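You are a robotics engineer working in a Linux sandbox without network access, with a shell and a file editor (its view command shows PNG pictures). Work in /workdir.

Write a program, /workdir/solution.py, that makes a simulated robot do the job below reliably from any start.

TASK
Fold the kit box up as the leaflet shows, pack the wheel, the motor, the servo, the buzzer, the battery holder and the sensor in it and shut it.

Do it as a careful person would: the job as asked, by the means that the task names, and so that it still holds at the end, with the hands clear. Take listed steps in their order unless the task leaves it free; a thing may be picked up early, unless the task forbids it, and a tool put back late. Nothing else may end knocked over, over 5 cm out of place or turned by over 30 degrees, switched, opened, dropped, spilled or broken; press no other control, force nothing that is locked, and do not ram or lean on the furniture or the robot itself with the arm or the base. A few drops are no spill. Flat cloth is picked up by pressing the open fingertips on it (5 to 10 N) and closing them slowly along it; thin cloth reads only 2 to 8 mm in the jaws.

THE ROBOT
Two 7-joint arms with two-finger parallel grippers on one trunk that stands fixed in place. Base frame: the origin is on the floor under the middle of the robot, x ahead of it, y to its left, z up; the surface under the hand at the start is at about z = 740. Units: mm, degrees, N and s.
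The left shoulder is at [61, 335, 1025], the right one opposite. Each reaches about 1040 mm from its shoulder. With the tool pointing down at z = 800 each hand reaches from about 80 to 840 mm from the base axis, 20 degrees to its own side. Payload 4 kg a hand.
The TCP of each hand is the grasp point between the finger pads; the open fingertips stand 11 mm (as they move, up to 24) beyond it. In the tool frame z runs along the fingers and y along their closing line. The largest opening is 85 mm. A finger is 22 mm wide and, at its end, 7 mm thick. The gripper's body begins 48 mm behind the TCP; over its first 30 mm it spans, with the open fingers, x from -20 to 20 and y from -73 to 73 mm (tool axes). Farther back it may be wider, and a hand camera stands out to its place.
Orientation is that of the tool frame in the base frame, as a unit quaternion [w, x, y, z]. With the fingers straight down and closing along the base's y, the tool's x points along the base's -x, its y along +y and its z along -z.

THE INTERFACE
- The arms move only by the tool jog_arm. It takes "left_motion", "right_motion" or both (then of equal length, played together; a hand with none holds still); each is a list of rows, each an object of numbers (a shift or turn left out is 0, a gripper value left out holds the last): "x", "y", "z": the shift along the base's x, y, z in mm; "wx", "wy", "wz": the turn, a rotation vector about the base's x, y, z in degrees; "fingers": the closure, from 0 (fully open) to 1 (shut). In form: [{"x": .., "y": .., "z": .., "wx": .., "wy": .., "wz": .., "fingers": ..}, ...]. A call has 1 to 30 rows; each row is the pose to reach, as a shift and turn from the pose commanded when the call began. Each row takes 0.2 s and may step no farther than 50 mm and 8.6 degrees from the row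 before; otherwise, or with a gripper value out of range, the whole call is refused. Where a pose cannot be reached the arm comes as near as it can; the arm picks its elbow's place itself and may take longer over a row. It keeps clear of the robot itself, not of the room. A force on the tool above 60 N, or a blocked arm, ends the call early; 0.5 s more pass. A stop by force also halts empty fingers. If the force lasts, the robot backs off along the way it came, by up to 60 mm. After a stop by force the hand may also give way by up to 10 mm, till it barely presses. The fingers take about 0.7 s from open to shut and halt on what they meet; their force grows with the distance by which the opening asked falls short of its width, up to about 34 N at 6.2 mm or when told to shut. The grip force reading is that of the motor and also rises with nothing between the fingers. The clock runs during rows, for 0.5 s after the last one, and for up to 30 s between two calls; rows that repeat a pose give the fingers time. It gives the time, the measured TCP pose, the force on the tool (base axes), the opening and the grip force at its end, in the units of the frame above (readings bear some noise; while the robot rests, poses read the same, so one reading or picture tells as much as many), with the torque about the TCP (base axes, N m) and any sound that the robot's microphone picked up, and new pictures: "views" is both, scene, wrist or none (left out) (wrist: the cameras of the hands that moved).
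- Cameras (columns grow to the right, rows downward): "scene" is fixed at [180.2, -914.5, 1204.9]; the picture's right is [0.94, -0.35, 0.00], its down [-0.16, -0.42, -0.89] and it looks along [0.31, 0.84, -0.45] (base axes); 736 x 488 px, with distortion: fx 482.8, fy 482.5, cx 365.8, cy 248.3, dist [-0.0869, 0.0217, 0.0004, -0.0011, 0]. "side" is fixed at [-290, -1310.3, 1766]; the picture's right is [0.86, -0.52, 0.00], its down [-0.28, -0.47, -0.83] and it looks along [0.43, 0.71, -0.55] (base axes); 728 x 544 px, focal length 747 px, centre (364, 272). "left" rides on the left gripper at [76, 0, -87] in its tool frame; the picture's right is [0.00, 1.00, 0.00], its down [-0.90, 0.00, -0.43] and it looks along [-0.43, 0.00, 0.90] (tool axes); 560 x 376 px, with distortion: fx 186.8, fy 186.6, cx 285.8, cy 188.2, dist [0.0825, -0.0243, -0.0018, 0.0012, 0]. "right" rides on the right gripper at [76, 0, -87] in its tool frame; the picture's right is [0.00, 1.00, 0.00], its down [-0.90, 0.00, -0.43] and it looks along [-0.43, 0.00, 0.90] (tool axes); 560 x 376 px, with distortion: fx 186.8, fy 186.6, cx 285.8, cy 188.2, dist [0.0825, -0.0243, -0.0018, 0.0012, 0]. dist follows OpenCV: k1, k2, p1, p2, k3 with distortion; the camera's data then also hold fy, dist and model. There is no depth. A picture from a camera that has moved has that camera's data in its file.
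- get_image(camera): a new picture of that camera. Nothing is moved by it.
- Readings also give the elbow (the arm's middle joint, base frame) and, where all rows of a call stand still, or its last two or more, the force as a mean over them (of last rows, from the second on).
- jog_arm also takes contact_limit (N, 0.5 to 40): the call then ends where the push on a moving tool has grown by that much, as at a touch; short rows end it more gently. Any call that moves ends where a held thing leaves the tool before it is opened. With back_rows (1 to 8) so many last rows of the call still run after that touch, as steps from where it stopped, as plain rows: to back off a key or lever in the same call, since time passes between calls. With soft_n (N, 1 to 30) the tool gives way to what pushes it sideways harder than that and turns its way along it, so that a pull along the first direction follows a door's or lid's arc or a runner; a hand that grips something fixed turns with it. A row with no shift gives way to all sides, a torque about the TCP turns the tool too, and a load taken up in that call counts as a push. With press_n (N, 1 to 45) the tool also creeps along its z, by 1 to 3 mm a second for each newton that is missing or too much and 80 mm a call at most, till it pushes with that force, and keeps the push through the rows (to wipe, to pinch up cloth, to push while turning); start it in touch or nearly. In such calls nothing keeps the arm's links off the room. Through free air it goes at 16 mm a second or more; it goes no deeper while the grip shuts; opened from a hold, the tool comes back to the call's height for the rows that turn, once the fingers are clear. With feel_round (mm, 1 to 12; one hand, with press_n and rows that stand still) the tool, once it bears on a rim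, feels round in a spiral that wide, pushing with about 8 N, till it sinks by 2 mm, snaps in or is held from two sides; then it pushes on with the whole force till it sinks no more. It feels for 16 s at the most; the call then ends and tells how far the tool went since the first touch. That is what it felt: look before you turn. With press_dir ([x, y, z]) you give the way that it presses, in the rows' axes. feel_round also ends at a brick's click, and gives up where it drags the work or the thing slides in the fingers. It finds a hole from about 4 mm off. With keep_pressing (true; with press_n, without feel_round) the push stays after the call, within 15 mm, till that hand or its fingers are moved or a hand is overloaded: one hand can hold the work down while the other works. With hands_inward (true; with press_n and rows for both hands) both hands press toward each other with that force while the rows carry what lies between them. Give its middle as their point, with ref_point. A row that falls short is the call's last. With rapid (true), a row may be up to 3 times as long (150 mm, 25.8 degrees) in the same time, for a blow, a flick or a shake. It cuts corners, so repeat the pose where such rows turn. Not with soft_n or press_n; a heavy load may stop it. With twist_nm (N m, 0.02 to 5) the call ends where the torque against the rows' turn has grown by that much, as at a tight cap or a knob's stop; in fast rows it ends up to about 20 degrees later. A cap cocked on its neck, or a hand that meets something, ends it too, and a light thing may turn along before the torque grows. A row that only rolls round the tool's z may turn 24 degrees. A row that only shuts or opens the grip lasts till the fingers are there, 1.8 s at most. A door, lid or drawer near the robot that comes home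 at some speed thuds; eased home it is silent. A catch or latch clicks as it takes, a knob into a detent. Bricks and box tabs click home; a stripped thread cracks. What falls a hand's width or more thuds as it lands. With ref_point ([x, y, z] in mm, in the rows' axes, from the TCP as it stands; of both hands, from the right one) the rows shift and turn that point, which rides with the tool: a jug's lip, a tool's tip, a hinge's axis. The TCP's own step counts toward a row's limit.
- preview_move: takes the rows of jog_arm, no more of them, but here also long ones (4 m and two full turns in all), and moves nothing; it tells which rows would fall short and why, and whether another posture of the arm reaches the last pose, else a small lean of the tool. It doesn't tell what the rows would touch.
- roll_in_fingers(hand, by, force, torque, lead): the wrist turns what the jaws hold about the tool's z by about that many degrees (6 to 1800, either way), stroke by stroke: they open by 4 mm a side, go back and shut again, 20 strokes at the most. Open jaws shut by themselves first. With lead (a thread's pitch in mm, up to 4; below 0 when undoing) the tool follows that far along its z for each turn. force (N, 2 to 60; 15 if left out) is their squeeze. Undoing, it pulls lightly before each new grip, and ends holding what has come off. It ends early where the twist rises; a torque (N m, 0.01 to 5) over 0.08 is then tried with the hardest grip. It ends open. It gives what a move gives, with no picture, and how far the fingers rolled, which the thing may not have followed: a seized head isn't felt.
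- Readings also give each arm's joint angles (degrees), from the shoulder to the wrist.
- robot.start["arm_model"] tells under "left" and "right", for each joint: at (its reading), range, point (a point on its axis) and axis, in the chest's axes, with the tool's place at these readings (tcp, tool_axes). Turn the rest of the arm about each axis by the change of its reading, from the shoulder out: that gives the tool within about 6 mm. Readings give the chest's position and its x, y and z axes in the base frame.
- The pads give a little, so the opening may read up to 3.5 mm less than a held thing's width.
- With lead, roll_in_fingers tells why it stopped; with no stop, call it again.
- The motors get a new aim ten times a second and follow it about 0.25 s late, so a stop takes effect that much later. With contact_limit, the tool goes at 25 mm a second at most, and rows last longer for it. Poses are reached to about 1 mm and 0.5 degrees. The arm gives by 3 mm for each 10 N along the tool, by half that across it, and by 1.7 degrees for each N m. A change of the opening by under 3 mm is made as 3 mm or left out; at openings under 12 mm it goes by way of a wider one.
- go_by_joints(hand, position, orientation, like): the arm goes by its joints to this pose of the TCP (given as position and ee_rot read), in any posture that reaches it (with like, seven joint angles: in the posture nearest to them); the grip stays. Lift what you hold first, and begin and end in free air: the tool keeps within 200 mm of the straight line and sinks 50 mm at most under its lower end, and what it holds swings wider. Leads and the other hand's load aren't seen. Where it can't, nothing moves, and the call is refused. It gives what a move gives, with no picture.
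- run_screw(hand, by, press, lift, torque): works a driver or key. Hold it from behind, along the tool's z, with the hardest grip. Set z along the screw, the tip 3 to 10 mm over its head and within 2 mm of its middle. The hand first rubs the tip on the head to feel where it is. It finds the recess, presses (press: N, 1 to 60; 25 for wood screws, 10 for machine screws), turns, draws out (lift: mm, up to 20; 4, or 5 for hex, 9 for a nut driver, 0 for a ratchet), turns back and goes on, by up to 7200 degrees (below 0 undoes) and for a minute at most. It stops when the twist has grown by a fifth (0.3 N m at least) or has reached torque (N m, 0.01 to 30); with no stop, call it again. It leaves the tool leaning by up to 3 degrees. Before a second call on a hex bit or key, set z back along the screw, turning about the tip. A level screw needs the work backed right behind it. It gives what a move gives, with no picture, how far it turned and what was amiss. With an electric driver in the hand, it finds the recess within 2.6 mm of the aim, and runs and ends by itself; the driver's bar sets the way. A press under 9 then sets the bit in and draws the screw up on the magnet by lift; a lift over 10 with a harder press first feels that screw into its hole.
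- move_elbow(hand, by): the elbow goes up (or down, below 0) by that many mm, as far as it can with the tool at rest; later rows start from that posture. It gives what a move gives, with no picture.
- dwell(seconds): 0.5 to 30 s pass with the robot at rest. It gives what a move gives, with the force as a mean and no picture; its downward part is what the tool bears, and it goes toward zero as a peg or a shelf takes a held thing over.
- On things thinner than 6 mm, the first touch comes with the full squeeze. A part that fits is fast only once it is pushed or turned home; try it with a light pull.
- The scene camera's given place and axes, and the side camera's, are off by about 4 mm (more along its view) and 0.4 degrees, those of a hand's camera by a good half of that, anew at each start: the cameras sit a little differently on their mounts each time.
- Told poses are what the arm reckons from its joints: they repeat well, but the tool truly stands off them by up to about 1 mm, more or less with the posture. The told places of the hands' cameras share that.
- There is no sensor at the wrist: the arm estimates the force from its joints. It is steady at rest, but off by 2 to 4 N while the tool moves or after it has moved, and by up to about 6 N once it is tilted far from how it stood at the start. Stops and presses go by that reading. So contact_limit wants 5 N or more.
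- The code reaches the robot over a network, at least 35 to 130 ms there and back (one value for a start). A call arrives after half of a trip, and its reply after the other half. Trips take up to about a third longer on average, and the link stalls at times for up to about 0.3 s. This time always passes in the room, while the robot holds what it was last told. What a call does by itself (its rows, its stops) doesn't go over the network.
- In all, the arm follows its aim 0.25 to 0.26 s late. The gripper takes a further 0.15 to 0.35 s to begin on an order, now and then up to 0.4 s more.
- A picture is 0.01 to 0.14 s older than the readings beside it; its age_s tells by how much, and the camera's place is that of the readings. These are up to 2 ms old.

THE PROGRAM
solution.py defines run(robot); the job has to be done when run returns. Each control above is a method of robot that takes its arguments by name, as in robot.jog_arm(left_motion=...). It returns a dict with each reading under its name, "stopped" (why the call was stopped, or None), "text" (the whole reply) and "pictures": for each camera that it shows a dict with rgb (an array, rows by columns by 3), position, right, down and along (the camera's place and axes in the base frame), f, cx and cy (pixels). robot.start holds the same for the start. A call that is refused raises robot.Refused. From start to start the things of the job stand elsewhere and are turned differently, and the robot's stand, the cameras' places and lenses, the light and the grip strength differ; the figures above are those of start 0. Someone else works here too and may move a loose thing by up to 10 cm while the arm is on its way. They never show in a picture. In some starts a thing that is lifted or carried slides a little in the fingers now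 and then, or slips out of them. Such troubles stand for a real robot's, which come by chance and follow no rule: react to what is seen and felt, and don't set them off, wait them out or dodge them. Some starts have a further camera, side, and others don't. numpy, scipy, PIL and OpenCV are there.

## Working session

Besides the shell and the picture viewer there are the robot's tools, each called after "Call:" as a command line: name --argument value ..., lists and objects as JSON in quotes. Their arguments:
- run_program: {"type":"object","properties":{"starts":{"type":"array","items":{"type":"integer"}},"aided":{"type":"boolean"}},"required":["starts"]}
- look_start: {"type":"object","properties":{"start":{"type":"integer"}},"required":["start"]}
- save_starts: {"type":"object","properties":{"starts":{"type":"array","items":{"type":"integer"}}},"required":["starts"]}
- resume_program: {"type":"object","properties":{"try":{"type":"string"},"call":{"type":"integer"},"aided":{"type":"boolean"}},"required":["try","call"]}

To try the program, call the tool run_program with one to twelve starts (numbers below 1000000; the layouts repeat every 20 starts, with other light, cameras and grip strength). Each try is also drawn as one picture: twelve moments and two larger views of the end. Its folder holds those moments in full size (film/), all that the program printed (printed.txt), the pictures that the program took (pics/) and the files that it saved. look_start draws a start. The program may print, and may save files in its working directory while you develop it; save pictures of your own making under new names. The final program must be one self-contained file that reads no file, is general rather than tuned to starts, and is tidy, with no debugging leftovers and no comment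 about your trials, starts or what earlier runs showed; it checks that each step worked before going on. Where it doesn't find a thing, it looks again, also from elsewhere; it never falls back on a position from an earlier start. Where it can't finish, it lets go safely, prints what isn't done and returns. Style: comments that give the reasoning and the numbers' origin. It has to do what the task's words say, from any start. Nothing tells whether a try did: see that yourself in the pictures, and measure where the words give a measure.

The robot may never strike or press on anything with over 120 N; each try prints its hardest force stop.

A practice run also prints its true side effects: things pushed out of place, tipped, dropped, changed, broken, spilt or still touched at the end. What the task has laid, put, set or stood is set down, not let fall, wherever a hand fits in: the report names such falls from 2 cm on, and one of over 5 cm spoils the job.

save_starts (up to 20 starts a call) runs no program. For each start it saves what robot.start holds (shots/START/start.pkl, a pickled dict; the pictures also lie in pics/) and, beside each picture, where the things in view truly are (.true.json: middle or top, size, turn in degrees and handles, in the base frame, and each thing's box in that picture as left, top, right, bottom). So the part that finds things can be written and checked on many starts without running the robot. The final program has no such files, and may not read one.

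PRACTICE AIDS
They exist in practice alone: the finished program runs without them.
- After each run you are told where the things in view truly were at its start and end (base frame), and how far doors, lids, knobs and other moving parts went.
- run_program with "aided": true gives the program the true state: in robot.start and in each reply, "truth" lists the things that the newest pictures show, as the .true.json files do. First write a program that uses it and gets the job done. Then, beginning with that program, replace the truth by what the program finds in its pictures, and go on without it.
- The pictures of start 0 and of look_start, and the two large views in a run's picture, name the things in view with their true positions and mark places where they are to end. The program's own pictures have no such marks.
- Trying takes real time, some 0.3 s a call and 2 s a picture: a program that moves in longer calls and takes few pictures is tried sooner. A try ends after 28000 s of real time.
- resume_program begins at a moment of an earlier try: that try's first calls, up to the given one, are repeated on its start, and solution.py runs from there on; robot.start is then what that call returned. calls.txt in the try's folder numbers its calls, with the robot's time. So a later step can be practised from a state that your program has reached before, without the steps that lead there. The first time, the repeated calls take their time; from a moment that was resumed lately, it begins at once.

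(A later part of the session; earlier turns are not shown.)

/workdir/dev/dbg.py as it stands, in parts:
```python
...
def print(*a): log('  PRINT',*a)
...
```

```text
truly, at the start (base frame, mm): kit box middle [454.0, -112.0, 741.0], turned -158.0 degrees; wheel middle [541.0, 137.0, 758.0], turned 157.0 degrees; kit box inside top [454.0, -113.0, 743.0], turned -158.0 degrees; motor middle [575.0, 222.0, 760.0], turned -111.0 degrees; servo middle [503.0, 254.0, 759.0], turned -116.0 degrees; buzzer middle [464.0, 171.0, 758.0], turned -118.0 degrees; battery holder middle [614.0, 310.0, 758.0], turned -115.0 degrees; sensor middle [540.0, 342.0, 758.0], turned -110.0 degrees; kit box front wall middle [410.0, -2.0, 741.0], turned to -0.0 degrees (shut 90.0, open 0.0); kit box wall top middle [398.0, 26.0, 741.0], turned to -0.0 degrees (shut 90.0, open 0.0); kit box right front ear middle [296.0, -48.0, 741.0], turned to -0.0 degrees (shut 90.0, open 0.0); kit box inner wall middle [387.0, 53.0, 741.0], turned to -0.0 degrees (shut 90.0, open 0.0); kit box right side middle [339.0, -158.0, 741.0], turned to 0.0 degrees (shut 90.0, open 0.0); kit box left front ear middle [524.0, 43.0, 741.0], turned to -0.0 degrees (shut 90.0, open 0.0); kit box left side middle [568.0, -66.0, 741.0], turned to 0.0 degrees (shut 90.0, open 0.0); kit box back wall middle [497.0, -222.0, 741.0], turned to -0.0 degrees (shut 90.0, open 0.0)
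truly, at the end (base frame, mm): kit box middle [459.0, -197.0, 741.0], turned -180.0 degrees; wheel middle [405.0, -221.0, 752.0], turned 145.0 degrees; kit box inside top [459.0, -199.0, 743.0], turned -180.0 degrees; motor middle [463.0, -163.0, 754.0], turned -90.0 degrees; servo middle [512.0, -222.0, 753.0], turned 180.0 degrees; buzzer middle [417.0, -150.0, 752.0], turned -90.0 degrees; battery holder middle [461.0, -237.0, 752.0], turned -90.0 degrees; sensor middle [506.0, -154.0, 752.0], turned -90.0 degrees; kit box right lid wing middle [368.0, -201.0, 773.0], turned to 91.4 degrees (shut 90.0, open 0.0); kit box right side middle [363.0, -197.0, 768.0], turned to 89.8 degrees (shut 90.0, open 0.0); kit box lid middle [459.0, -204.0, 794.0], turned to 92.9 degrees (shut 90.0, open 0.0); kit box right back ear middle [392.0, -286.0, 768.0], turned to 89.5 degrees (shut 90.0, open 0.0); kit box right front ear middle [392.0, -109.0, 768.0], turned to 89.6 degrees (shut 90.0, open 0.0); kit box wall top middle [459.0, -109.0, 794.0], turned to 94.8 degrees (shut 90.0, open 0.0); kit box back wall middle [460.0, -290.0, 768.0], turned to 87.6 degrees (shut 90.0, open 0.0); kit box lid flap middle [459.0, -117.0, 771.0], turned to 86.8 degrees (shut 90.0, open 0.0)
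truly, parts that move: kit box front wall turns from 90 (shut) to 0 (open) degrees: -0 at the start, -0 to 90.6 on the way, 89.5 at the end; kit box wall top turns from 90 (shut) to 0 (open) degrees: -0 at the start, -0.2 to 98.3 on the way, 94.8 at the end; kit box right front ear turns from 90 (shut) to 0 (open) degrees: -0 at the start, -36 to 156.6 on the way, 89.6 at the end; kit box inner wall turns from 90 (shut) to 0 (open) degrees: -0 at the start, -0.7 to 108.7 on the way, 84.4 at the end; kit box right side turns from 90 (shut) to 0 (open) degrees: 0 at the start, 0 to 148.8 on the way, 89.8 at the end; kit box left front ear turns from 90 (shut) to 0 (open) degrees: -0 at the start, -51.5 to 156.8 on the way, 89.6 at the end; kit box left side turns from 90 (shut) to 0 (open) degrees: 0 at the start, 0 to 152.9 on the way, 89.8 at the end; kit box back wall turns from 90 (shut) to 0 (open) degrees: -0 at the start, -0 to 90.5 on the way, 87.6 at the end
The motor has slipped out of the fingers.
The box is folded, packed and shut.

start 7127: the program ran to its end; ended at 1108 s after 485 calls; force stops 0; side effects: none; picture: runs/090_start7127/film.png
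truly, at the start (base frame, mm): kit box middle [488.0, -133.0, 741.0], turned -162.0 degrees; wheel middle [500.0, 175.0, 758.0], turned 168.0 degrees; kit box inside top [489.0, -134.0, 743.0], turned -162.0 degrees; motor middle [517.0, 265.0, 760.0], turned -100.0 degrees; servo middle [439.0, 282.0, 759.0], turned -105.0 degrees; buzzer middle [417.0, 193.0, 758.0], turned -107.0 degrees; battery holder middle [537.0, 360.0, 758.0], turned -104.0 degrees; sensor middle [458.0, 376.0, 758.0], turned -99.0 degrees; kit box inner wall middle [432.0, 36.0, 741.0], turned to -0.0 degrees (shut 90.0, open 0.0); kit box wall top middle [442.0, 8.0, 741.0], turned to -0.0 degrees (shut 90.0, open 0.0); kit box right front ear middle [335.0, -60.0, 741.0], turned to -0.0 degrees (shut 90.0, open 0.0); kit box front wall middle [451.0, -20.0, 741.0], turned to -0.0 degrees (shut 90.0, open 0.0); kit box right side middle [372.0, -171.0, 741.0], turned to 0.0 degrees (shut 90.0, open 0.0); kit box left front ear middle [568.0, 18.0, 741.0], turned to -0.0 degrees (shut 90.0, open 0.0); kit box left side middle [605.0, -94.0, 741.0], turned to 0.0 degrees (shut 90.0, open 0.0); goods board middle [479.0, 282.0, 744.0], turned 168.0 degrees
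truly, at the end (base frame, mm): kit box middle [458.0, -198.0, 741.0], turned 179.0 degrees; wheel middle [404.0, -221.0, 752.0], turned 179.0 degrees; kit box inside top [458.0, -200.0, 743.0], turned 179.0 degrees; motor middle [463.0, -162.0, 754.0], turned -91.0 degrees; servo middle [511.0, -224.0, 753.0], turned 180.0 degrees; buzzer middle [418.0, -151.0, 752.0], turned -91.0 degrees; battery holder middle [458.0, -239.0, 752.0], turned -91.0 degrees; sensor middle [506.0, -155.0, 752.0], turned -91.0 degrees; kit box right lid wing middle [366.0, -201.0, 773.0], turned to 88.8 degrees (shut 90.0, open 0.0); kit box right side middle [361.0, -197.0, 768.0], turned to 89.7 degrees (shut 90.0, open 0.0); kit box lid middle [458.0, -205.0, 794.0], turned to 92.9 degrees (shut 90.0, open 0.0); kit box right back ear middle [390.0, -286.0, 768.0], turned to 89.5 degrees (shut 90.0, open 0.0); kit box right front ear middle [392.0, -109.0, 768.0], turned to 89.6 degrees (shut 90.0, open 0.0); kit box wall top middle [459.0, -109.0, 794.0], turned to 94.0 degrees (shut 90.0, open 0.0); kit box back wall middle [457.0, -291.0, 768.0], turned to 87.6 degrees (shut 90.0, open 0.0); kit box lid flap middle [459.0, -118.0, 771.0], turned to 86.8 degrees (shut 90.0, open 0.0)
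truly, parts that move: kit box inner wall turns from 90 (shut) to 0 (open) degrees: -0 at the start, -0.6 to 108.7 on the way, 85.2 at the end; kit box wall top turns from 90 (shut) to 0 (open) degrees: -0 at the start, -0.1 to 98.3 on the way, 94 at the end; kit box right front ear turns from 90 (shut) to 0 (open) degrees: -0 at the start, -32.3 to 156.2 on the way, 89.6 at the end; kit box front wall turns from 90 (shut) to 0 (open) degrees: -0 at the start, -0 to 90.6 on the way, 89.5 at the end; kit box right side turns from 90 (shut) to 0 (open) degrees: 0 at the start, 0 to 147.9 on the way, 89.7 at the end; kit box left front ear turns from 90 (shut) to 0 (open) degrees: -0 at the start, -46.4 to 156.3 on the way, 89.6 at the end; kit box left side turns from 90 (shut) to 0 (open) degrees: 0 at the start, 0 to 151.6 on the way, 89.8 at the end; kit box back wall turns from 90 (shut) to 0 (open) degrees: -0 at the start, -0 to 90.5 on the way, 87.6 at the end
The box is folded, packed and shut.

start 8148: the program ran to its end; ended at 1141 s after 496 calls; force stops 0; side effects: none; picture: runs/090_start8148/film.png
truly, at the start (base frame, mm): kit box middle [527.0, -113.0, 741.0], turned -175.0 degrees; wheel middle [414.0, 268.0, 758.0], turned 69.0 degrees; kit box inside top [528.0, -115.0, 743.0], turned -175.0 degrees; motor middle [500.0, 237.0, 760.0], turned 161.0 degrees; servo middle [528.0, 311.0, 759.0], turned 156.0 degrees; buzzer middle [443.0, 346.0, 758.0], turned 154.0 degrees; battery holder middle [590.0, 204.0, 758.0], turned 157.0 degrees; sensor middle [618.0, 278.0, 758.0], turned 162.0 degrees; goods board middle [522.0, 272.0, 744.0], turned 69.0 degrees; kit box right front ear middle [395.0, -6.0, 741.0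], turned to -0.0 degrees (shut 90.0, open 0.0); kit box right side middle [405.0, -123.0, 741.0], turned to 0.0 degrees (shut 90.0, open 0.0); kit box front wall middle [518.0, 5.0, 741.0], turned to -0.0 degrees (shut 90.0, open 0.0); kit box wall top middle [515.0, 35.0, 741.0], turned to -0.0 degrees (shut 90.0, open 0.0); kit box inner wall middle [513.0, 64.0, 741.0], turned to -0.0 degrees (shut 90.0, open 0.0); kit box right back ear middle [414.0, -240.0, 741.0], turned to 0.0 degrees (shut 90.0, open 0.0); kit box back wall middle [537.0, -231.0, 741.0], turned to -0.0 degrees (shut 90.0, open 0.0)
truly, at the end (base frame, mm): kit box middle [458.0, -198.0, 741.0], turned 179.0 degrees; wheel middle [398.0, -217.0, 752.0], turned -36.0 degrees; kit box inside top [458.0, -200.0, 743.0], turned 179.0 degrees; motor middle [463.0, -161.0, 754.0], turned 89.0 degrees; servo middle [516.0, -212.0, 753.0], turned 179.0 degrees; buzzer middle [417.0, -152.0, 752.0], turned 90.0 degrees; battery holder middle [458.0, -238.0, 752.0], turned 179.0 degrees; sensor middle [507.0, -156.0, 752.0], turned 89.0 degrees; kit box right lid wing middle [367.0, -200.0, 773.0], turned to 91.2 degrees (shut 90.0, open 0.0); kit box right side middle [362.0, -196.0, 768.0], turned to 89.8 degrees (shut 90.0, open 0.0); kit box lid middle [458.0, -205.0, 794.0], turned to 92.9 degrees (shut 90.0, open 0.0); kit box right back ear middle [390.0, -285.0, 768.0], turned to 89.5 degrees (shut 90.0, open 0.0); kit box right front ear middle [393.0, -109.0, 768.0], turned to 89.6 degrees (shut 90.0, open 0.0); kit box wall top middle [460.0, -110.0, 794.0], turned to 94.0 degrees (shut 90.0, open 0.0); kit box back wall middle [457.0, -291.0, 768.0], turned to 87.6 degrees (shut 90.0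, open 0.0); kit box lid flap middle [460.0, -118.0, 771.0], turned to 86.9 degrees (shut 90.0, open 0.0)
truly, parts that move: kit box right front ear turns from 90 (shut) to 0 (open) degrees: -0 at the start, -30.5 to 156.5 on the way, 89.6 at the end; kit box right side turns from 90 (shut) to 0 (open) degrees: 0 at the start, 0 to 147.5 on the way, 89.8 at the end; kit box front wall turns from 90 (shut) to 0 (open) degrees: -0 at the start, -0 to 90.6 on the way, 89.5 at the end; kit box wall top turns from 90 (shut) to 0 (open) degrees: -0 at the start, -0 to 98.5 on the way, 94 at the end; kit box inner wall turns from 90 (shut) to 0 (open) degrees: -0 at the start, -0 to 108.4 on the way, 85.2 at the end; kit box right back ear turns from 90 (shut) to 0 (open) degrees: 0 at the start, -30.4 to 156.3 on the way, 89.5 at the end; kit box back wall turns from 90 (shut) to 0 (open) degrees: -0 at the start, -0 to 90.5 on the way, 87.6 at the end; kit box left back ear turns from 90 (shut) to 0 (open) degrees: 0 at the start, -41.1 to 156.3 on the way, 89.5 at the end
The grip on the battery holder has failed.
The battery holder isn't where it was seen.
The box is folded, packed and shut.

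start 9169: the program ran to its end; ended at 1124 s after 503 calls; force stops 0; side effects: none; picture: runs/090_start9169/film.png
truly, at the start (base frame, mm): kit box middle [462.0, -133.0, 741.0], turned 175.0 degrees; wheel middle [343.0, 239.0, 758.0], turned 80.0 degrees; kit box inside top [462.0, -135.0, 743.0], turned 175.0 degrees; motor middle [433.0, 225.0, 760.0], turned 172.0 degrees; servo middle [448.0, 303.0, 759.0], turned 167.0 degrees; buzzer middle [358.0, 322.0, 758.0], turned 165.0 degrees; battery holder middle [528.0, 207.0, 758.0], turned 168.0 degrees; sensor middle [543.0, 286.0, 758.0], turned 173.0 degrees; goods board middle [449.0, 263.0, 744.0], turned 80.0 degrees; kit box right front ear middle [350.0, -5.0, 741.0], turned to -0.0 degrees (shut 90.0, open 0.0); kit box front wall middle [472.0, -15.0, 741.0], turned to -0.0 degrees (shut 90.0, open 0.0); kit box wall top middle [475.0, 14.0, 741.0], turned to -0.0 degrees (shut 90.0, open 0.0); kit box right side middle [339.0, -123.0, 741.0], turned to 0.0 degrees (shut 90.0, open 0.0); kit box inner wall middle [478.0, 44.0, 741.0], turned to -0.0 degrees (shut 90.0, open 0.0); kit box left front ear middle [595.0, -27.0, 741.0], turned to -0.0 degrees (shut 90.0, open 0.0); kit box right back ear middle [329.0, -240.0, 741.0], turned to 0.0 degrees (shut 90.0, open 0.0)
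truly, at the end (base frame, mm): kit box middle [457.0, -195.0, 741.0], turned 179.0 degrees; wheel middle [401.0, -218.0, 752.0], turned 42.0 degrees; kit box inside top [457.0, -197.0, 743.0], turned 179.0 degrees; motor middle [461.0, -158.0, 754.0], turned 89.0 degrees; servo middle [508.0, -223.0, 753.0], turned 179.0 degrees; buzzer middle [415.0, -148.0, 752.0], turned 88.0 degrees; battery holder middle [457.0, -240.0, 752.0], turned 89.0 degrees; sensor middle [505.0, -153.0, 752.0], turned 89.0 degrees; kit box right lid wing middle [365.0, -197.0, 773.0], turned to 91.1 degrees (shut 90.0, open 0.0); kit box right side middle [360.0, -193.0, 768.0], turned to 89.6 degrees (shut 90.0, open 0.0); kit box lid middle [457.0, -202.0, 793.0], turned to 93.1 degrees (shut 90.0, open 0.0); kit box right back ear middle [388.0, -283.0, 768.0], turned to 89.5 degrees (shut 90.0, open 0.0); kit box right front ear middle [391.0, -106.0, 768.0], turned to 89.6 degrees (shut 90.0, open 0.0); kit box wall top middle [458.0, -107.0, 794.0], turned to 92.8 degrees (shut 90.0, open 0.0); kit box back wall middle [455.0, -288.0, 768.0], turned to 87.7 degrees (shut 90.0, open 0.0); kit box lid flap middle [458.0, -115.0, 770.0], turned to 86.7 degrees (shut 90.0, open 0.0)
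truly, parts that move: kit box right front ear turns from 90 (shut) to 0 (open) degrees: -0 at the start, -27.9 to 155.6 on the way, 89.6 at the end; kit box front wall turns from 90 (shut) to 0 (open) degrees: -0 at the start, -0 to 90.6 on the way, 89.5 at the end; kit box wall top turns from 90 (shut) to 0 (open) degrees: -0 at the start, -0.1 to 98.4 on the way, 92.8 at the end; kit box right side turns from 90 (shut) to 0 (open) degrees: 0 at the start, 0 to 146.9 on the way, 89.6 at the end; kit box inner wall turns from 90 (shut) to 0 (open) degrees: -0 at the start, -0.8 to 109.6 on the way, 86.4 at the end; kit box left front ear turns from 90 (shut) to 0 (open) degrees: -0 at the start, -47.3 to 156.4 on the way, 89.6 at the end; kit box right back ear turns from 90 (shut) to 0 (open) degrees: 0 at the start, -27.9 to 155.9 on the way, 89.5 at the end; kit box back wall turns from 90 (shut) to 0 (open) degrees: -0 at the start, -0 to 90.5 on the way, 87.7 at the end
The box is folded, packed and shut.

start 10190: the program ran to its end; ended at 1228 s after 522 calls; force stops 0; side effects: none; picture: runs/090_start10190/film.png
truly, at the start (base frame, mm): kit box middle [521.0, -98.0, 741.0], turned 179.0 degrees; wheel middle [602.0, 301.0, 758.0], turned -77.0 degrees; kit box inside top [521.0, -100.0, 743.0], turned 179.0 degrees; motor middle [513.0, 278.0, 760.0], turned 15.0 degrees; servo middle [531.0, 201.0, 759.0], turned 10.0 degrees; buzzer middle [621.0, 219.0, 758.0], turned 8.0 degrees; battery holder middle [419.0, 256.0, 758.0], turned 11.0 degrees; sensor middle [438.0, 178.0, 758.0], turned 16.0 degrees; kit box right side middle [398.0, -95.0, 741.0], turned to 0.0 degrees (shut 90.0, open 0.0); kit box right front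 ear middle [401.0, 22.0, 741.0], turned to -0.0 degrees (shut 90.0, open 0.0); kit box front wall middle [524.0, 20.0, 741.0], turned to -0.0 degrees (shut 90.0, open 0.0); kit box wall top middle [525.0, 50.0, 741.0], turned to -0.0 degrees (shut 90.0, open 0.0); kit box inner wall middle [526.0, 79.0, 741.0], turned to -0.0 degrees (shut 90.0, open 0.0); kit box right back ear middle [395.0, -213.0, 741.0], turned to 0.0 degrees (shut 90.0, open 0.0); kit box back wall middle [518.0, -216.0, 741.0], turned to -0.0 degrees (shut 90.0, open 0.0); kit box left side middle [644.0, -101.0, 741.0], turned to 0.0 degrees (shut 90.0, open 0.0)
truly, at the end (base frame, mm): kit box middle [459.0, -198.0, 741.0], turned 180.0 degrees; wheel middle [400.0, -221.0, 752.0], turned 109.0 degrees; kit box inside top [459.0, -199.0, 743.0], turned 180.0 degrees; motor middle [463.0, -162.0, 754.0], turned -89.0 degrees; servo middle [516.0, -211.0, 753.0], turned 0.0 degrees; buzzer middle [416.0, -152.0, 752.0], turned -89.0 degrees; battery holder middle [459.0, -240.0, 752.0], turned 0.0 degrees; sensor middle [506.0, -154.0, 752.0], turned -90.0 degrees; kit box right lid wing middle [368.0, -201.0, 773.0], turned to 93.5 degrees (shut 90.0, open 0.0); kit box right side middle [362.0, -197.0, 768.0], turned to 89.5 degrees (shut 90.0, open 0.0); kit box lid middle [459.0, -205.0, 794.0], turned to 92.7 degrees (shut 90.0, open 0.0); kit box right back ear middle [392.0, -286.0, 768.0], turned to 89.5 degrees (shut 90.0, open 0.0); kit box right front ear middle [392.0, -109.0, 768.0], turned to 89.6 degrees (shut 90.0, open 0.0); kit box wall top middle [459.0, -109.0, 794.0], turned to 91.7 degrees (shut 90.0, open 0.0); kit box back wall middle [459.0, -290.0, 768.0], turned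 to 87.7 degrees (shut 90.0, open 0.0); kit box lid flap middle [459.0, -117.0, 771.0], turned to 87.0 degrees (shut 90.0, open 0.0)
truly, parts that move: kit box right side turns from 90 (shut) to 0 (open) degrees: 0 at the start, 0 to 147.7 on the way, 89.5 at the end; kit box right front ear turns from 90 (shut) to 0 (open) degrees: -0 at the start, -31.4 to 156.3 on the way, 89.6 at the end; kit box front wall turns from 90 (shut) to 0 (open) degrees: -0 at the start, -0 to 90.6 on the way, 89.5 at the end; kit box wall top turns from 90 (shut) to 0 (open) degrees: -0 at the start, -0 to 98.8 on the way, 91.7 at the end; kit box inner wall turns from 90 (shut) to 0 (open) degrees: -0 at the start, -0.6 to 109.1 on the way, 87.5 at the end; kit box right back ear turns from 90 (shut) to 0 (open) degrees: 0 at the start, -31.3 to 156.3 on the way, 89.5 at the end; kit box back wall turns from 90 (shut) to 0 (open) degrees: -0 at the start, -0 to 90.5 on the way, 87.7 at the end; kit box left side turns from 90 (shut) to 0 (open) degrees: 0 at the start, 0 to 149.7 on the way, 89.5 at the end
The battery holder isn't where it was seen.
The wheel has slipped out of the fingers.
The wheel has slipped out of the fingers.
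The box is folded, packed and shut.

start 11211: the program ran to its end; ended at 626 s after 293 calls; force stops 0; side effects: none; picture: runs/090_start11211/film.png
truly, at the start (base frame, mm): kit box middle [477.0, -134.0, 741.0], turned 159.0 degrees; wheel middle [501.0, 188.0, 758.0], turned 130.0 degrees; kit box inside top [476.0, -135.0, 743.0], turned 159.0 degrees; motor middle [570.0, 248.0, 760.0], turned -138.0 degrees; servo middle [520.0, 309.0, 759.0], turned -143.0 degrees; buzzer middle [447.0, 253.0, 758.0], turned -145.0 degrees; battery holder middle [644.0, 310.0, 758.0], turned -142.0 degrees; sensor middle [593.0, 371.0, 758.0], turned -137.0 degrees; kit box right front ear middle [404.0, 20.0, 741.0], turned to -0.0 degrees (shut 90.0, open 0.0); kit box right side middle [362.0, -90.0, 741.0], turned to 0.0 degrees (shut 90.0, open 0.0); kit box front wall middle [519.0, -23.0, 741.0], turned to -0.0 degrees (shut 90.0, open 0.0); kit box wall top middle [530.0, 5.0, 741.0], turned to -0.0 degrees (shut 90.0, open 0.0); kit box inner wall middle [540.0, 32.0, 741.0], turned to -0.0 degrees (shut 90.0, open 0.0); goods board middle [551.0, 284.0, 744.0], turned 130.0 degrees; kit box right back ear middle [320.0, -200.0, 741.0], turned to 0.0 degrees (shut 90.0, open 0.0); kit box back wall middle [435.0, -244.0, 741.0], turned to -0.0 degrees (shut 90.0, open 0.0)
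truly, at the end (base frame, mm): kit box middle [451.0, -139.0, 741.0], turned 166.0 degrees; wheel middle [501.0, 188.0, 758.0], turned 130.0 degrees; kit box inside top [451.0, -141.0, 743.0], turned 166.0 degrees; motor middle [570.0, 248.0, 760.0], turned -138.0 degrees; servo middle [520.0, 309.0, 759.0], turned -143.0 degrees; buzzer middle [447.0, 253.0, 758.0], turned -145.0 degrees; battery holder middle [644.0, 310.0, 758.0], turned -142.0 degrees; sensor middle [593.0, 371.0, 758.0], turned -137.0 degrees; kit box wall top middle [472.0, -53.0, 794.0], turned to 93.7 degrees (shut 90.0, open 0.0); kit box inner wall middle [471.0, -57.0, 768.0], turned to 85.5 degrees (shut 90.0, open 0.0); kit box front wall middle [473.0, -50.0, 768.0], turned to 89.5 degrees (shut 90.0, open 0.0); kit box left front ear middle [537.0, -69.0, 768.0], turned to 89.6 degrees (shut 90.0, open 0.0); kit box right side middle [357.0, -116.0, 768.0], turned to 89.7 degrees (shut 90.0, open 0.0); kit box left side middle [545.0, -162.0, 768.0], turned to 89.7 degrees (shut 90.0, open 0.0); kit box right back ear middle [365.0, -208.0, 768.0], turned to 90.5 degrees (shut 90.0, open 0.0); kit box left back ear middle [496.0, -241.0, 768.0], turned to 89.8 degrees (shut 90.0, open 0.0)
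truly, parts that move: kit box right front ear turns from 90 (shut) to 0 (open) degrees: -0 at the start, -30.5 to 156.4 on the way, 89.6 at the end; kit box right side turns from 90 (shut) to 0 (open) degrees: 0 at the start, 0 to 147.5 on the way, 89.7 at the end; kit box front wall turns from 90 (shut) to 0 (open) degrees: -0 at the start, -0 to 90.5 on the way, 89.5 at the end; kit box wall top turns from 90 (shut) to 0 (open) degrees: -0 at the start, -0.4 to 97.8 on the way, 93.7 at the end; kit box inner wall turns from 90 (shut) to 0 (open) degrees: -0 at the start, -0.9 to 109.7 on the way, 85.5 at the end; kit box right back ear turns from 90 (shut) to 0 (open) degrees: 0 at the start, -30.4 to 156.6 on the way, 90.5 at the end; kit box back wall turns from 90 (shut) to 0 (open) degrees: -0 at the start, -0 to 0.4 on the way, 0 at the end; kit box left back ear turns from 90 (shut) to 0 (open) degrees: 0 at the start, -60.7 to 155.4 on the way, 89.8 at the end
Not yet right: the back wall and lid.
Not yet right: the back wall and lid.
Not yet right: the back wall and lid.
Stopped at the back wall and lid: it hasn't worked in 3 tries.
Not done: the back wall and lid; moving the box; the lid's far wing; the lid's near wing; the lid's flap; packing the battery holder; packing the wheel; packing the servo; packing the motor; packing the buzzer; packing the sensor; keeping all six parts in; shutting the lid
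```

View /workdir/runs/090_start1001/film.png

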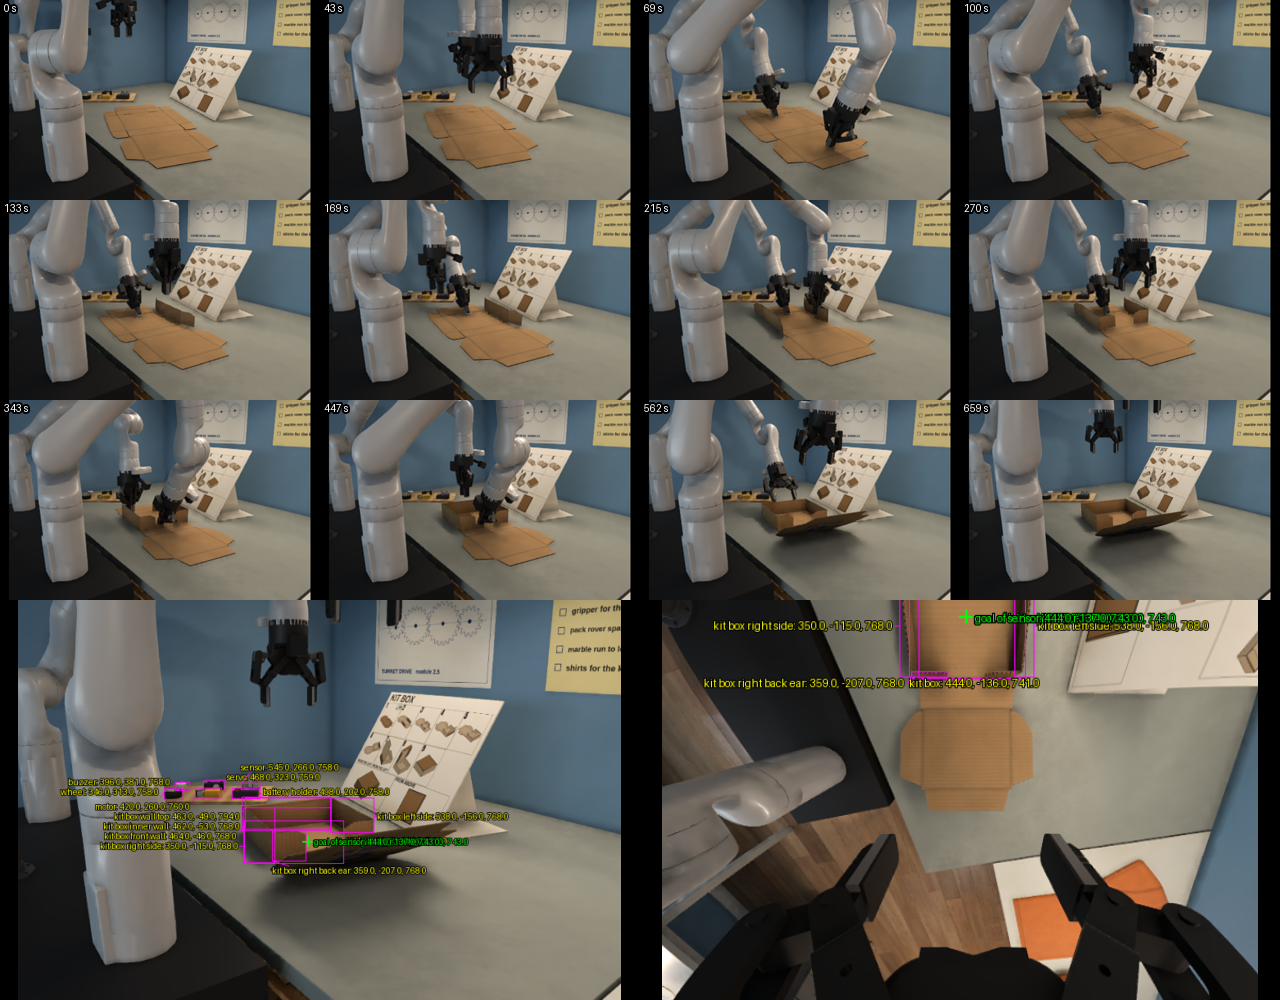

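```bash
cd /workdir; sed -n '1,2p;200,240p' runs/090_start1001/calls.txt | cut -c1-150
```

```text
1 0.1 s get_image
2 12.9 s go_by_joints
200 455.9 s jog_arm
201 458.2 s go_by_joints
202 459.5 s jog_arm
203 459.6 s get_image
204 461.2 s jog_arm
205 462.4 s jog_arm
206 466.0 s go_by_joints
207 467.4 s jog_arm
208 473.0 s go_by_joints
209 473.8 s jog_arm
210 473.9 s get_image
211 477.3 s go_by_joints
212 478.2 s jog_arm
213 479.2 s jog_arm
214 481.0 s jog_arm
215 482.2 s jog_arm
216 483.5 s jog_arm
217 485.6 s go_by_joints
218 486.5 s jog_arm
219 486.6 s get_image
220 488.8 s go_by_joints
221 489.6 s jog_arm
222 490.9 s jog_arm
223 492.3 s jog_arm
224 493.1 s jog_arm
225 496.1 s jog_arm
226 502.8 s jog_arm
227 504.1 s jog_arm
228 508.5 s jog_arm
229 513.1 s dwell
230 516.8 s jog_arm
231 517.8 s jog_arm
232 520.3 s go_by_joints
233 521.1 s jog_arm
234 521.3 s get_image
235 525.7 s jog_arm
236 526.5 s jog_arm
237 527.8 s jog_arm
238 530.9 s go_by_joints
239 531.7 s jog_arm
240 532.5 s go_by_joints
```

```bash
cd /workdir && ./mkd shift; python3 - <<'E'
import cv2,glob,numpy as np,os
ims=[]
for r in('090_start1001','090_start11211'):
    L=sorted(glob.glob(f'runs/{r}/pics/*_right.png'),key=lambda p:int(os.path.basename(p).split('_')[0]))
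    print([os.path.basename(p)[:3] for p in L])
    for p in [p for p in L if int(os.path.basename(p)[:3])>225][:4]:
        a=cv2.imread(p)[0:300,130:440].copy(); cv2.putText(a,os.path.basename(p)[:3],(5,20),0,.6,(0,255,255),2); ims.append(a)
cv2.imwrite('v/m.png',np.vstack([np.hstack(ims[i:i+4]) for i in (0,4)]))
E
```

```text
['000', '001', '005', '009', '013', '016', '042', '057', '078', '098', '119', '133', '148', '155', '258', '274', '292', '308', '325', '341']
['000', '001', '005', '009', '013', '016', '042', '057', '080', '100', '114', '129', '136', '241', '257', '275', '291', '308', '324']
```

View /workdir/v/m.png

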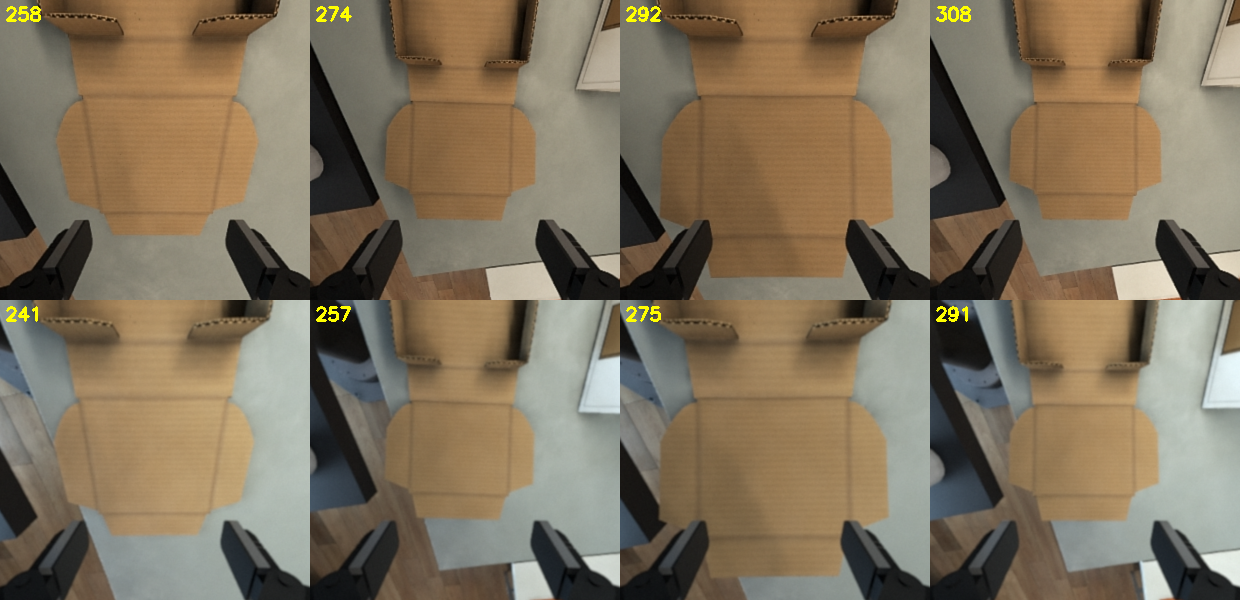

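Call:
run_program --starts '[1001,11211]' --aided true

```text
start 1001: the program ran to its end; ended at 659 s after 309 calls; force stops 0; side effects: none; picture: runs/091_start1001/film.png
truly, at the start (base frame, mm): kit box middle [423.0, -122.0, 741.0], turned 162.0 degrees; wheel middle [346.0, 313.0, 758.0], turned 53.0 degrees; kit box inside top [422.0, -124.0, 743.0], turned 162.0 degrees; motor middle [420.0, 260.0, 760.0], turned 145.0 degrees; servo middle [468.0, 323.0, 759.0], turned 140.0 degrees; buzzer middle [396.0, 381.0, 758.0], turned 138.0 degrees; battery holder middle [498.0, 202.0, 758.0], turned 141.0 degrees; sensor middle [545.0, 266.0, 758.0], turned 146.0 degrees; goods board middle [451.0, 287.0, 744.0], turned 53.0 degrees; kit box right side middle [305.0, -85.0, 741.0], turned to 0.0 degrees (shut 90.0, open 0.0); kit box right front ear middle [341.0, 27.0, 741.0], turned to -0.0 degrees (shut 90.0, open 0.0); kit box front wall middle [459.0, -9.0, 741.0], turned to -0.0 degrees (shut 90.0, open 0.0); kit box wall top middle [468.0, 19.0, 741.0], turned to -0.0 degrees (shut 90.0, open 0.0); kit box inner wall middle [476.0, 47.0, 741.0], turned to -0.0 degrees (shut 90.0, open 0.0); kit box right back ear middle [270.0, -197.0, 741.0], turned to 0.0 degrees (shut 90.0, open 0.0); kit box back wall middle [387.0, -235.0, 741.0], turned to -0.0 degrees (shut 90.0, open 0.0)
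truly, at the end (base frame, mm): kit box middle [441.0, -136.0, 741.0], turned 169.0 degrees; wheel middle [346.0, 313.0, 758.0], turned 53.0 degrees; kit box inside top [441.0, -137.0, 743.0], turned 169.0 degrees; motor middle [420.0, 260.0, 760.0], turned 145.0 degrees; servo middle [468.0, 323.0, 759.0], turned 140.0 degrees; buzzer middle [396.0, 381.0, 758.0], turned 138.0 degrees; battery holder middle [498.0, 202.0, 758.0], turned 141.0 degrees; sensor middle [545.0, 266.0, 758.0], turned 146.0 degrees; kit box wall top middle [459.0, -49.0, 794.0], turned to 94.3 degrees (shut 90.0, open 0.0); kit box front wall middle [459.0, -46.0, 768.0], turned to 89.5 degrees (shut 90.0, open 0.0); kit box inner wall middle [458.0, -53.0, 768.0], turned to 84.9 degrees (shut 90.0, open 0.0); kit box right front ear middle [393.0, -36.0, 768.0], turned to 89.6 degrees (shut 90.0, open 0.0); kit box left front ear middle [524.0, -62.0, 768.0], turned to 89.6 degrees (shut 90.0, open 0.0); kit box right side middle [347.0, -117.0, 768.0], turned to 89.8 degrees (shut 90.0, open 0.0); kit box left side middle [536.0, -155.0, 768.0], turned to 89.7 degrees (shut 90.0, open 0.0); kit box right back ear middle [358.0, -209.0, 768.0], turned to 90.6 degrees (shut 90.0, open 0.0)
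truly, parts that move: kit box right side turns from 90 (shut) to 0 (open) degrees: 0 at the start, 0 to 148.1 on the way, 89.8 at the end; kit box right front ear turns from 90 (shut) to 0 (open) degrees: -0 at the start, -32.9 to 155.8 on the way, 89.6 at the end; kit box front wall turns from 90 (shut) to 0 (open) degrees: -0 at the start, -0 to 90.5 on the way, 89.5 at the end; kit box wall top turns from 90 (shut) to 0 (open) degrees: -0 at the start, -0.4 to 98.1 on the way, 94.3 at the end; kit box inner wall turns from 90 (shut) to 0 (open) degrees: -0 at the start, -1.2 to 108.8 on the way, 84.9 at the end; kit box right back ear turns from 90 (shut) to 0 (open) degrees: 0 at the start, -32.8 to 156.4 on the way, 90.6 at the end; kit box back wall turns from 90 (shut) to 0 (open) degrees: -0 at the start, -0 to 0.4 on the way, 0.1 at the end; kit box left back ear turns from 90 (shut) to 0 (open) degrees: 0 at the start, -57.2 to 155.9 on the way, 90.2 at the end

start 11211: the program ran to its end; ended at 483 s after 217 calls; force stops 0; side effects: kit box front is still touched; kit box roll is still touched; picture: runs/091_start11211/film.png
truly, at the start (base frame, mm): kit box middle [477.0, -134.0, 741.0], turned 159.0 degrees; wheel middle [501.0, 188.0, 758.0], turned 130.0 degrees; kit box inside top [476.0, -135.0, 743.0], turned 159.0 degrees; motor middle [570.0, 248.0, 760.0], turned -138.0 degrees; servo middle [520.0, 309.0, 759.0], turned -143.0 degrees; buzzer middle [447.0, 253.0, 758.0], turned -145.0 degrees; battery holder middle [644.0, 310.0, 758.0], turned -142.0 degrees; sensor middle [593.0, 371.0, 758.0], turned -137.0 degrees; kit box right front ear middle [404.0, 20.0, 741.0], turned to -0.0 degrees (shut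 90.0, open 0.0); kit box right side middle [362.0, -90.0, 741.0], turned to 0.0 degrees (shut 90.0, open 0.0); kit box front wall middle [519.0, -23.0, 741.0], turned to -0.0 degrees (shut 90.0, open 0.0); kit box wall top middle [530.0, 5.0, 741.0], turned to -0.0 degrees (shut 90.0, open 0.0); kit box inner wall middle [540.0, 32.0, 741.0], turned to -0.0 degrees (shut 90.0, open 0.0); goods board middle [551.0, 284.0, 744.0], turned 130.0 degrees; kit box right back ear middle [320.0, -200.0, 741.0], turned to 0.0 degrees (shut 90.0, open 0.0); kit box back wall middle [435.0, -244.0, 741.0], turned to -0.0 degrees (shut 90.0, open 0.0)
truly, at the end (base frame, mm): kit box middle [459.0, -140.0, 741.0], turned 171.0 degrees; wheel middle [501.0, 188.0, 758.0], turned 130.0 degrees; kit box inside top [459.0, -142.0, 743.0], turned 171.0 degrees; motor middle [570.0, 248.0, 760.0], turned -138.0 degrees; servo middle [520.0, 309.0, 759.0], turned -143.0 degrees; buzzer middle [447.0, 253.0, 758.0], turned -145.0 degrees; battery holder middle [644.0, 310.0, 758.0], turned -142.0 degrees; sensor middle [593.0, 371.0, 758.0], turned -137.0 degrees; kit box wall top middle [473.0, -53.0, 794.0], turned to 90.8 degrees (shut 90.0, open 0.0); kit box inner wall middle [472.0, -57.0, 768.0], turned to 88.4 degrees (shut 90.0, open 0.0); kit box front wall middle [474.0, -50.0, 768.0], turned to 90.5 degrees (shut 90.0, open 0.0); kit box left front ear middle [540.0, -63.0, 768.0], turned to 90.0 degrees (shut 90.0, open 0.0); kit box lid flap middle [429.0, -330.0, 963.0], turned to -0.2 degrees (shut 90.0, open 0.0); kit box right side middle [364.0, -125.0, 768.0], turned to 89.4 degrees (shut 90.0, open 0.0); kit box left side middle [555.0, -155.0, 768.0], turned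 to 89.4 degrees (shut 90.0, open 0.0); kit box right back ear middle [379.0, -216.0, 768.0], turned to 90.6 degrees (shut 90.0, open 0.0)
truly, parts that move: kit box right front ear turns from 90 (shut) to 0 (open) degrees: -0 at the start, -32.3 to 156.2 on the way, 90.4 at the end; kit box right side turns from 90 (shut) to 0 (open) degrees: 0 at the start, 0 to 147.9 on the way, 89.4 at the end; kit box front wall turns from 90 (shut) to 0 (open) degrees: -0 at the start, -0 to 90.5 on the way, 90.5 at the end; kit box wall top turns from 90 (shut) to 0 (open) degrees: -0 at the start, -0 to 98.1 on the way, 90.8 at the end; kit box inner wall turns from 90 (shut) to 0 (open) degrees: -0 at the start, -0.6 to 108.8 on the way, 88.4 at the end; kit box right back ear turns from 90 (shut) to 0 (open) degrees: 0 at the start, -32.2 to 156.5 on the way, 90.6 at the end; kit box back wall turns from 90 (shut) to 0 (open) degrees: -0 at the start, -0 to 0.3 on the way, 0 at the end; kit box left back ear turns from 90 (shut) to 0 (open) degrees: 0 at the start, -46.8 to 156 on the way, 90.2 at the end
```

```bash
cd /workdir && cut -c1-190 runs/091_start1001/log.txt | sed -n '3,14p;36,70p'; echo; cut -c1-190 runs/091_start11211/log.txt | sed -n '5,12p;36,70p'
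```

```text
  look 13 422,-123,-17.5 d[-0.3, -0.5, 0.0] err[-0.7, -0.6, 0.5] q0.98
  look 20 423,-123,-17.5 d[0.5, -0.2, -0.0] err[-0.2, -0.8, 0.5] q0.81
# room call 20 t=54 real 34
  look 33 409,-135,-6.6 d[16.3, 4.7, -6.6] err[-0.1, -0.3, 0.4] q0.97
# far call 33 t=76 real 53
  look 36 409,-136,-6.6 d[0.2, -0.3, -0.0] err[0.1, -0.5, 0.4] q0.71
  look 45 409,-136,-6.6 d[0.1, -0.4, -0.0] err[0.2, 0.1, 0.4] q0.98
  touch 51 -1.0 F7
  STOP 58 stopped in row 4 (right hand): the held thing left the tool; the commanded pose is now the measured one
  look 62 408,-136,-7.1 d[0.0, 0.0, 0.0] err[0.4, -0.0, -0.1] q0.91 side+=89/89 (ear+- -27) (ear++ -27)
# near call 62 t=135 real 100
  look 70 445,-139,-9.6 d[-12.7, -3.1, -2.5] err[-0.1, -0.2, 0.4] q0.69 (ear+- -27) (ear++ -27)
  NOTE 200 heard : click, click
  look 205 446,-140,-8.8 d[-0.0, -0.0, 0.0] err[-0.2, -1.1, 0.2] q0.86 front=89/90 top=100/90 inner=87/89
# back call 205 t=456 real 406
  look 212 444,-141,-8.8 d[-1.4, -0.8, 0.0] err[-0.6, -0.9, 0.2] q0.90 (top 90) (inner 89)
  look 221 444,-140,-8.9 d[0.0, 1.2, -0.1] err[-0.6, 0.3, 0.1] q0.96 (top 90) (inner 89)
  touch 225 -0.4 F10
  look 236 441,-137,-10.0 d[-3.0, 2.2, -1.1] err[-0.6, -0.2, 0.0] q0.97 back=5 lid=22/66
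  CHECK FAILED 236
  PRINT Not yet right: back.
  STOP 237 stopped in row 3 (left hand): the held thing left the tool; the commanded pose is now the measured one
  look 244 442,-138,-10.2 d[0.2, -0.9, -0.2] err[-0.3, -1.1, -0.2] q0.87
  look 253 442,-137,-10.2 d[0.6, 0.7, 0.0] err[0.2, -0.3, -0.2] q0.96
  touch 257 0.0 F6
  look 268 442,-137,-10.5 d[-0.6, 0.3, -0.3] err[-0.4, -0.0, 0.5] q0.97 back=4 lid=25
  CHECK FAILED 268
  PRINT Not yet right: back.
  look 275 441,-137,-10.9 d[-0.5, 0.2, -0.4] err[0.1, -0.8, 0.1] q0.88
  look 284 442,-136,-10.8 d[0.4, 0.7, 0.0] err[-0.5, -0.2, 0.2] q0.95
  touch 288 0.0 F4
  look 299 441,-136,-11.0 d[-0.4, 0.3, -0.2] err[-0.9, 0.1, -0.0] q0.97 back=4 lid=26
  CHECK FAILED 299
  PRINT Not yet right: back.
FAIL it hasn't worked in 3 tries
  gap 303 85.2

# room call 20 t=54 real 32
  look 33 460,-139,-8.7 d[14.7, 0.9, -8.7] err[-1.9, -0.1, 0.3] q0.94
# far call 33 t=76 real 51
  look 36 461,-139,-8.9 d[1.2, -0.1, -0.2] err[-0.7, -0.2, 0.1] q0.77
  look 45 460,-139,-8.7 d[-1.0, -0.2, 0.2] err[-1.6, -0.4, 0.3] q0.95
  touch 51 -0.3 F8
  look 61 459,-140,-9.4 d[-0.0, -0.0, -0.0] err[-1.1, -0.9, -0.4] q0.79 side+=87/87 (ear+- -20) (ear++ -20)
# near call 61 t=132 real 99
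  look 202 457,-141,-8.8 d[-1.0, 0.7, 0.0] err[-1.6, -0.0, 0.2] q0.88 (top 90) (inner 90)
  touch 206 -0.9 F11
  look 217 457,-139,-8.7 d[0.0, 0.0, -0.0] err[-1.7, 0.8, 0.3] q0.90 back=43 lid=28/57 (top 91) (inner 88)
# finished 217 483.3 426
```

```bash
cd /workdir && bash dev/bk.sh 091_start1001 ''
```

```text
resume at call 205
```

Call:
resume_program --try "091_start1001" --call 205 --aided true

```text
start 1001: the program ran to its end; ended at 541 s after 94 calls; force stops 0; side effects: kit box front is still touched; kit box roll is still touched; picture: runs/092_start1001/film.png
truly, at the start (base frame, mm): kit box middle [423.0, -122.0, 741.0], turned 162.0 degrees; wheel middle [346.0, 313.0, 758.0], turned 53.0 degrees; kit box inside top [422.0, -124.0, 743.0], turned 162.0 degrees; motor middle [420.0, 260.0, 760.0], turned 145.0 degrees; servo middle [468.0, 323.0, 759.0], turned 140.0 degrees; buzzer middle [396.0, 381.0, 758.0], turned 138.0 degrees; battery holder middle [498.0, 202.0, 758.0], turned 141.0 degrees; sensor middle [545.0, 266.0, 758.0], turned 146.0 degrees; goods board middle [451.0, 287.0, 744.0], turned 53.0 degrees; kit box right side middle [305.0, -85.0, 741.0], turned to 0.0 degrees (shut 90.0, open 0.0); kit box right front ear middle [341.0, 27.0, 741.0], turned to -0.0 degrees (shut 90.0, open 0.0); kit box front wall middle [459.0, -9.0, 741.0], turned to -0.0 degrees (shut 90.0, open 0.0); kit box wall top middle [468.0, 19.0, 741.0], turned to -0.0 degrees (shut 90.0, open 0.0); kit box inner wall middle [476.0, 47.0, 741.0], turned to -0.0 degrees (shut 90.0, open 0.0); kit box right back ear middle [270.0, -197.0, 741.0], turned to 0.0 degrees (shut 90.0, open 0.0); kit box back wall middle [387.0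, -235.0, 741.0], turned to -0.0 degrees (shut 90.0, open 0.0)
truly, at the end (base frame, mm): kit box middle [445.0, -139.0, 741.0], turned 171.0 degrees; wheel middle [346.0, 313.0, 758.0], turned 53.0 degrees; kit box inside top [445.0, -140.0, 743.0], turned 171.0 degrees; motor middle [420.0, 260.0, 760.0], turned 145.0 degrees; servo middle [468.0, 323.0, 759.0], turned 140.0 degrees; buzzer middle [396.0, 381.0, 758.0], turned 138.0 degrees; battery holder middle [498.0, 202.0, 758.0], turned 141.0 degrees; sensor middle [545.0, 266.0, 758.0], turned 146.0 degrees; kit box wall top middle [459.0, -52.0, 794.0], turned to 93.9 degrees (shut 90.0, open 0.0); kit box inner wall middle [459.0, -55.0, 768.0], turned to 85.3 degrees (shut 90.0, open 0.0); kit box front wall middle [460.0, -48.0, 768.0], turned to 90.5 degrees (shut 90.0, open 0.0); kit box lid flap middle [415.0, -321.0, 966.0], turned to -0.9 degrees (shut 90.0, open 0.0); kit box right side middle [350.0, -123.0, 768.0], turned to 89.7 degrees (shut 90.0, open 0.0); kit box left side middle [541.0, -154.0, 768.0], turned to 89.8 degrees (shut 90.0, open 0.0); kit box right back ear middle [365.0, -214.0, 768.0], turned to 90.7 degrees (shut 90.0, open 0.0); kit box left back ear middle [497.0, -236.0, 768.0], turned to 90.3 degrees (shut 90.0, open 0.0)
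truly, parts that move: kit box right side turns from 90 (shut) to 0 (open) degrees: 0 at the start, 0 to 148.1 on the way, 89.7 at the end; kit box right front ear turns from 90 (shut) to 0 (open) degrees: -0 at the start, -32.9 to 155.8 on the way, 90 at the end; kit box front wall turns from 90 (shut) to 0 (open) degrees: -0 at the start, -0 to 90.5 on the way, 90.5 at the end; kit box wall top turns from 90 (shut) to 0 (open) degrees: -0 at the start, -0.4 to 98.1 on the way, 93.9 at the end; kit box inner wall turns from 90 (shut) to 0 (open) degrees: -0 at the start, -1.2 to 108.8 on the way, 85.3 at the end; kit box right back ear turns from 90 (shut) to 0 (open) degrees: 0 at the start, -32.8 to 156.4 on the way, 90.7 at the end; kit box back wall turns from 90 (shut) to 0 (open) degrees: -0 at the start, -0 to 90.5 on the way, 90.5 at the end; kit box left back ear turns from 90 (shut) to 0 (open) degrees: 0 at the start, -57.2 to 155.9 on the way, 90.3 at the end
```

```bash
cd /workdir && cat $(ls -d runs/*|tail -1)/log.txt | cut -c1-170
```

```text
  look 212 444,-141,-8.8 d[-1.8, -1.0, -0.0] err[-1.0, -1.0, 0.2] q0.86 (top 90) (inner 89)
  look 221 445,-140,-8.8 d[0.8, 0.7, -0.0] err[-0.2, -0.3, 0.2] q0.95
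  touch 227 -0.6 F8
237 back 3 None lid 4.6 flap 0.1 ears [None, None] box [445.0, -139.0, 741.0] 0 [[-1, -6, -3], [-1, 3, 29]]
240 back 5 None lid 6.7 flap 0.3 ears [None, None] box [445.0, -138.0, 741.0] 0 [[-1, -6, -2], [-1, 3, 29]]
243 back 11 None lid 11.1 flap 1.6 ears [None, None] box [445.0, -138.0, 742.0] 0 [[1, -4, -3], [-1, 3, 29]]
246 back 21 None lid 17.4 flap 2.9 ears [None, None] box [445.0, -138.0, 742.0] 1 [[-1, -2, -3], [-1, 3, 29]]
249 back 33 None lid 21.3 flap 2.9 ears [None, None] box [445.0, -138.0, 743.0] 1 [[-2, -3, -2], [-1, 3, 28]]
252 back 47 None lid 22.1 flap 2.8 ears [None, None] box [445.0, -138.0, 742.0] 1 [[0, -3, -2], [-1, 3, 28]]
255 back 64 None lid 21.4 flap 2.7 ears [None, None] box [445.0, -139.0, 742.0] 0 [[0, -4, -3], [0, 3, 28]]
258 back 73 None lid 20.8 flap 2.6 ears [None, None] box [445.0, -139.0, 741.0] 0 [[-2, -3, -3], [-1, 2, 30]]
261 back 87 None lid 19.6 flap 2.1 ears [None, None] box [445.0, -139.0, 741.0] 0 [[1, -3, 0], [0, 2, 30]]
264 back 91 None lid 29.0 flap 1.3 ears [None, None] box [445.0, -139.0, 742.0] 0 [[0, -3, 0], [0, 2, 30]]
267 back 91 None lid 44.1 flap 1.1 ears [None, None] box [445.0, -139.0, 741.0] 0 [[-2, -3, 1], [-1, 2, 30]]
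270 back 91 90.5 lid 57.0 flap -1.9 ears [None, None] box [445.0, -139.0, 741.0] 0 [[-1, -2, 0], [-1, 2, 30]]
274 back 89 None lid 46.3 flap -1.3 ears [None, None] box [445.0, -139.0, 741.0] 0 [[-1, -1, -2], [-1, 1, 30]]
277 back 80 None lid 43.1 flap -1.3 ears [None, None] box [445.0, -139.0, 741.0] 0 [[-1, 0, -2], [-1, 2, 30]]
280 back 71 None lid 39.5 flap -0.9 ears [None, None] box [445.0, -139.0, 741.0] 0 [[2, -2, -1], [-1, 2, 31]]
283 back 62 None lid 35.8 flap -0.9 ears [None, None] box [445.0, -139.0, 741.0] 0 [[1, -2, -2], [-1, 2, 30]]
286 back 55 None lid 32.9 flap -0.9 ears [None, None] box [445.0, -139.0, 741.0] 0 [[-1, -1, -3], [-1, 2, 30]]
289 back 47 None lid 29.5 flap -0.9 ears [None, None] box [445.0, -139.0, 741.0] 0 [[1, -1, -1], [-1, 2, 31]]
292 back 45 None lid 28.9 flap -0.9 ears [None, None] box [445.0, -139.0, 741.0] 0 [[0, 0, -2], [-1, 2, 30]]
295 back None None lid None flap -0.9 ears [90.3, 90.7] box [445.0, -139.0, 741.0] 0 [[0, -1, -1], [-1, 2, 30]]
  look 299 445,-140,-9.1 d[-0.0, -0.0, 0.0] err[-0.5, -1.2, -0.1] q0.97 back=47/90 lid=27/29
stands True
```

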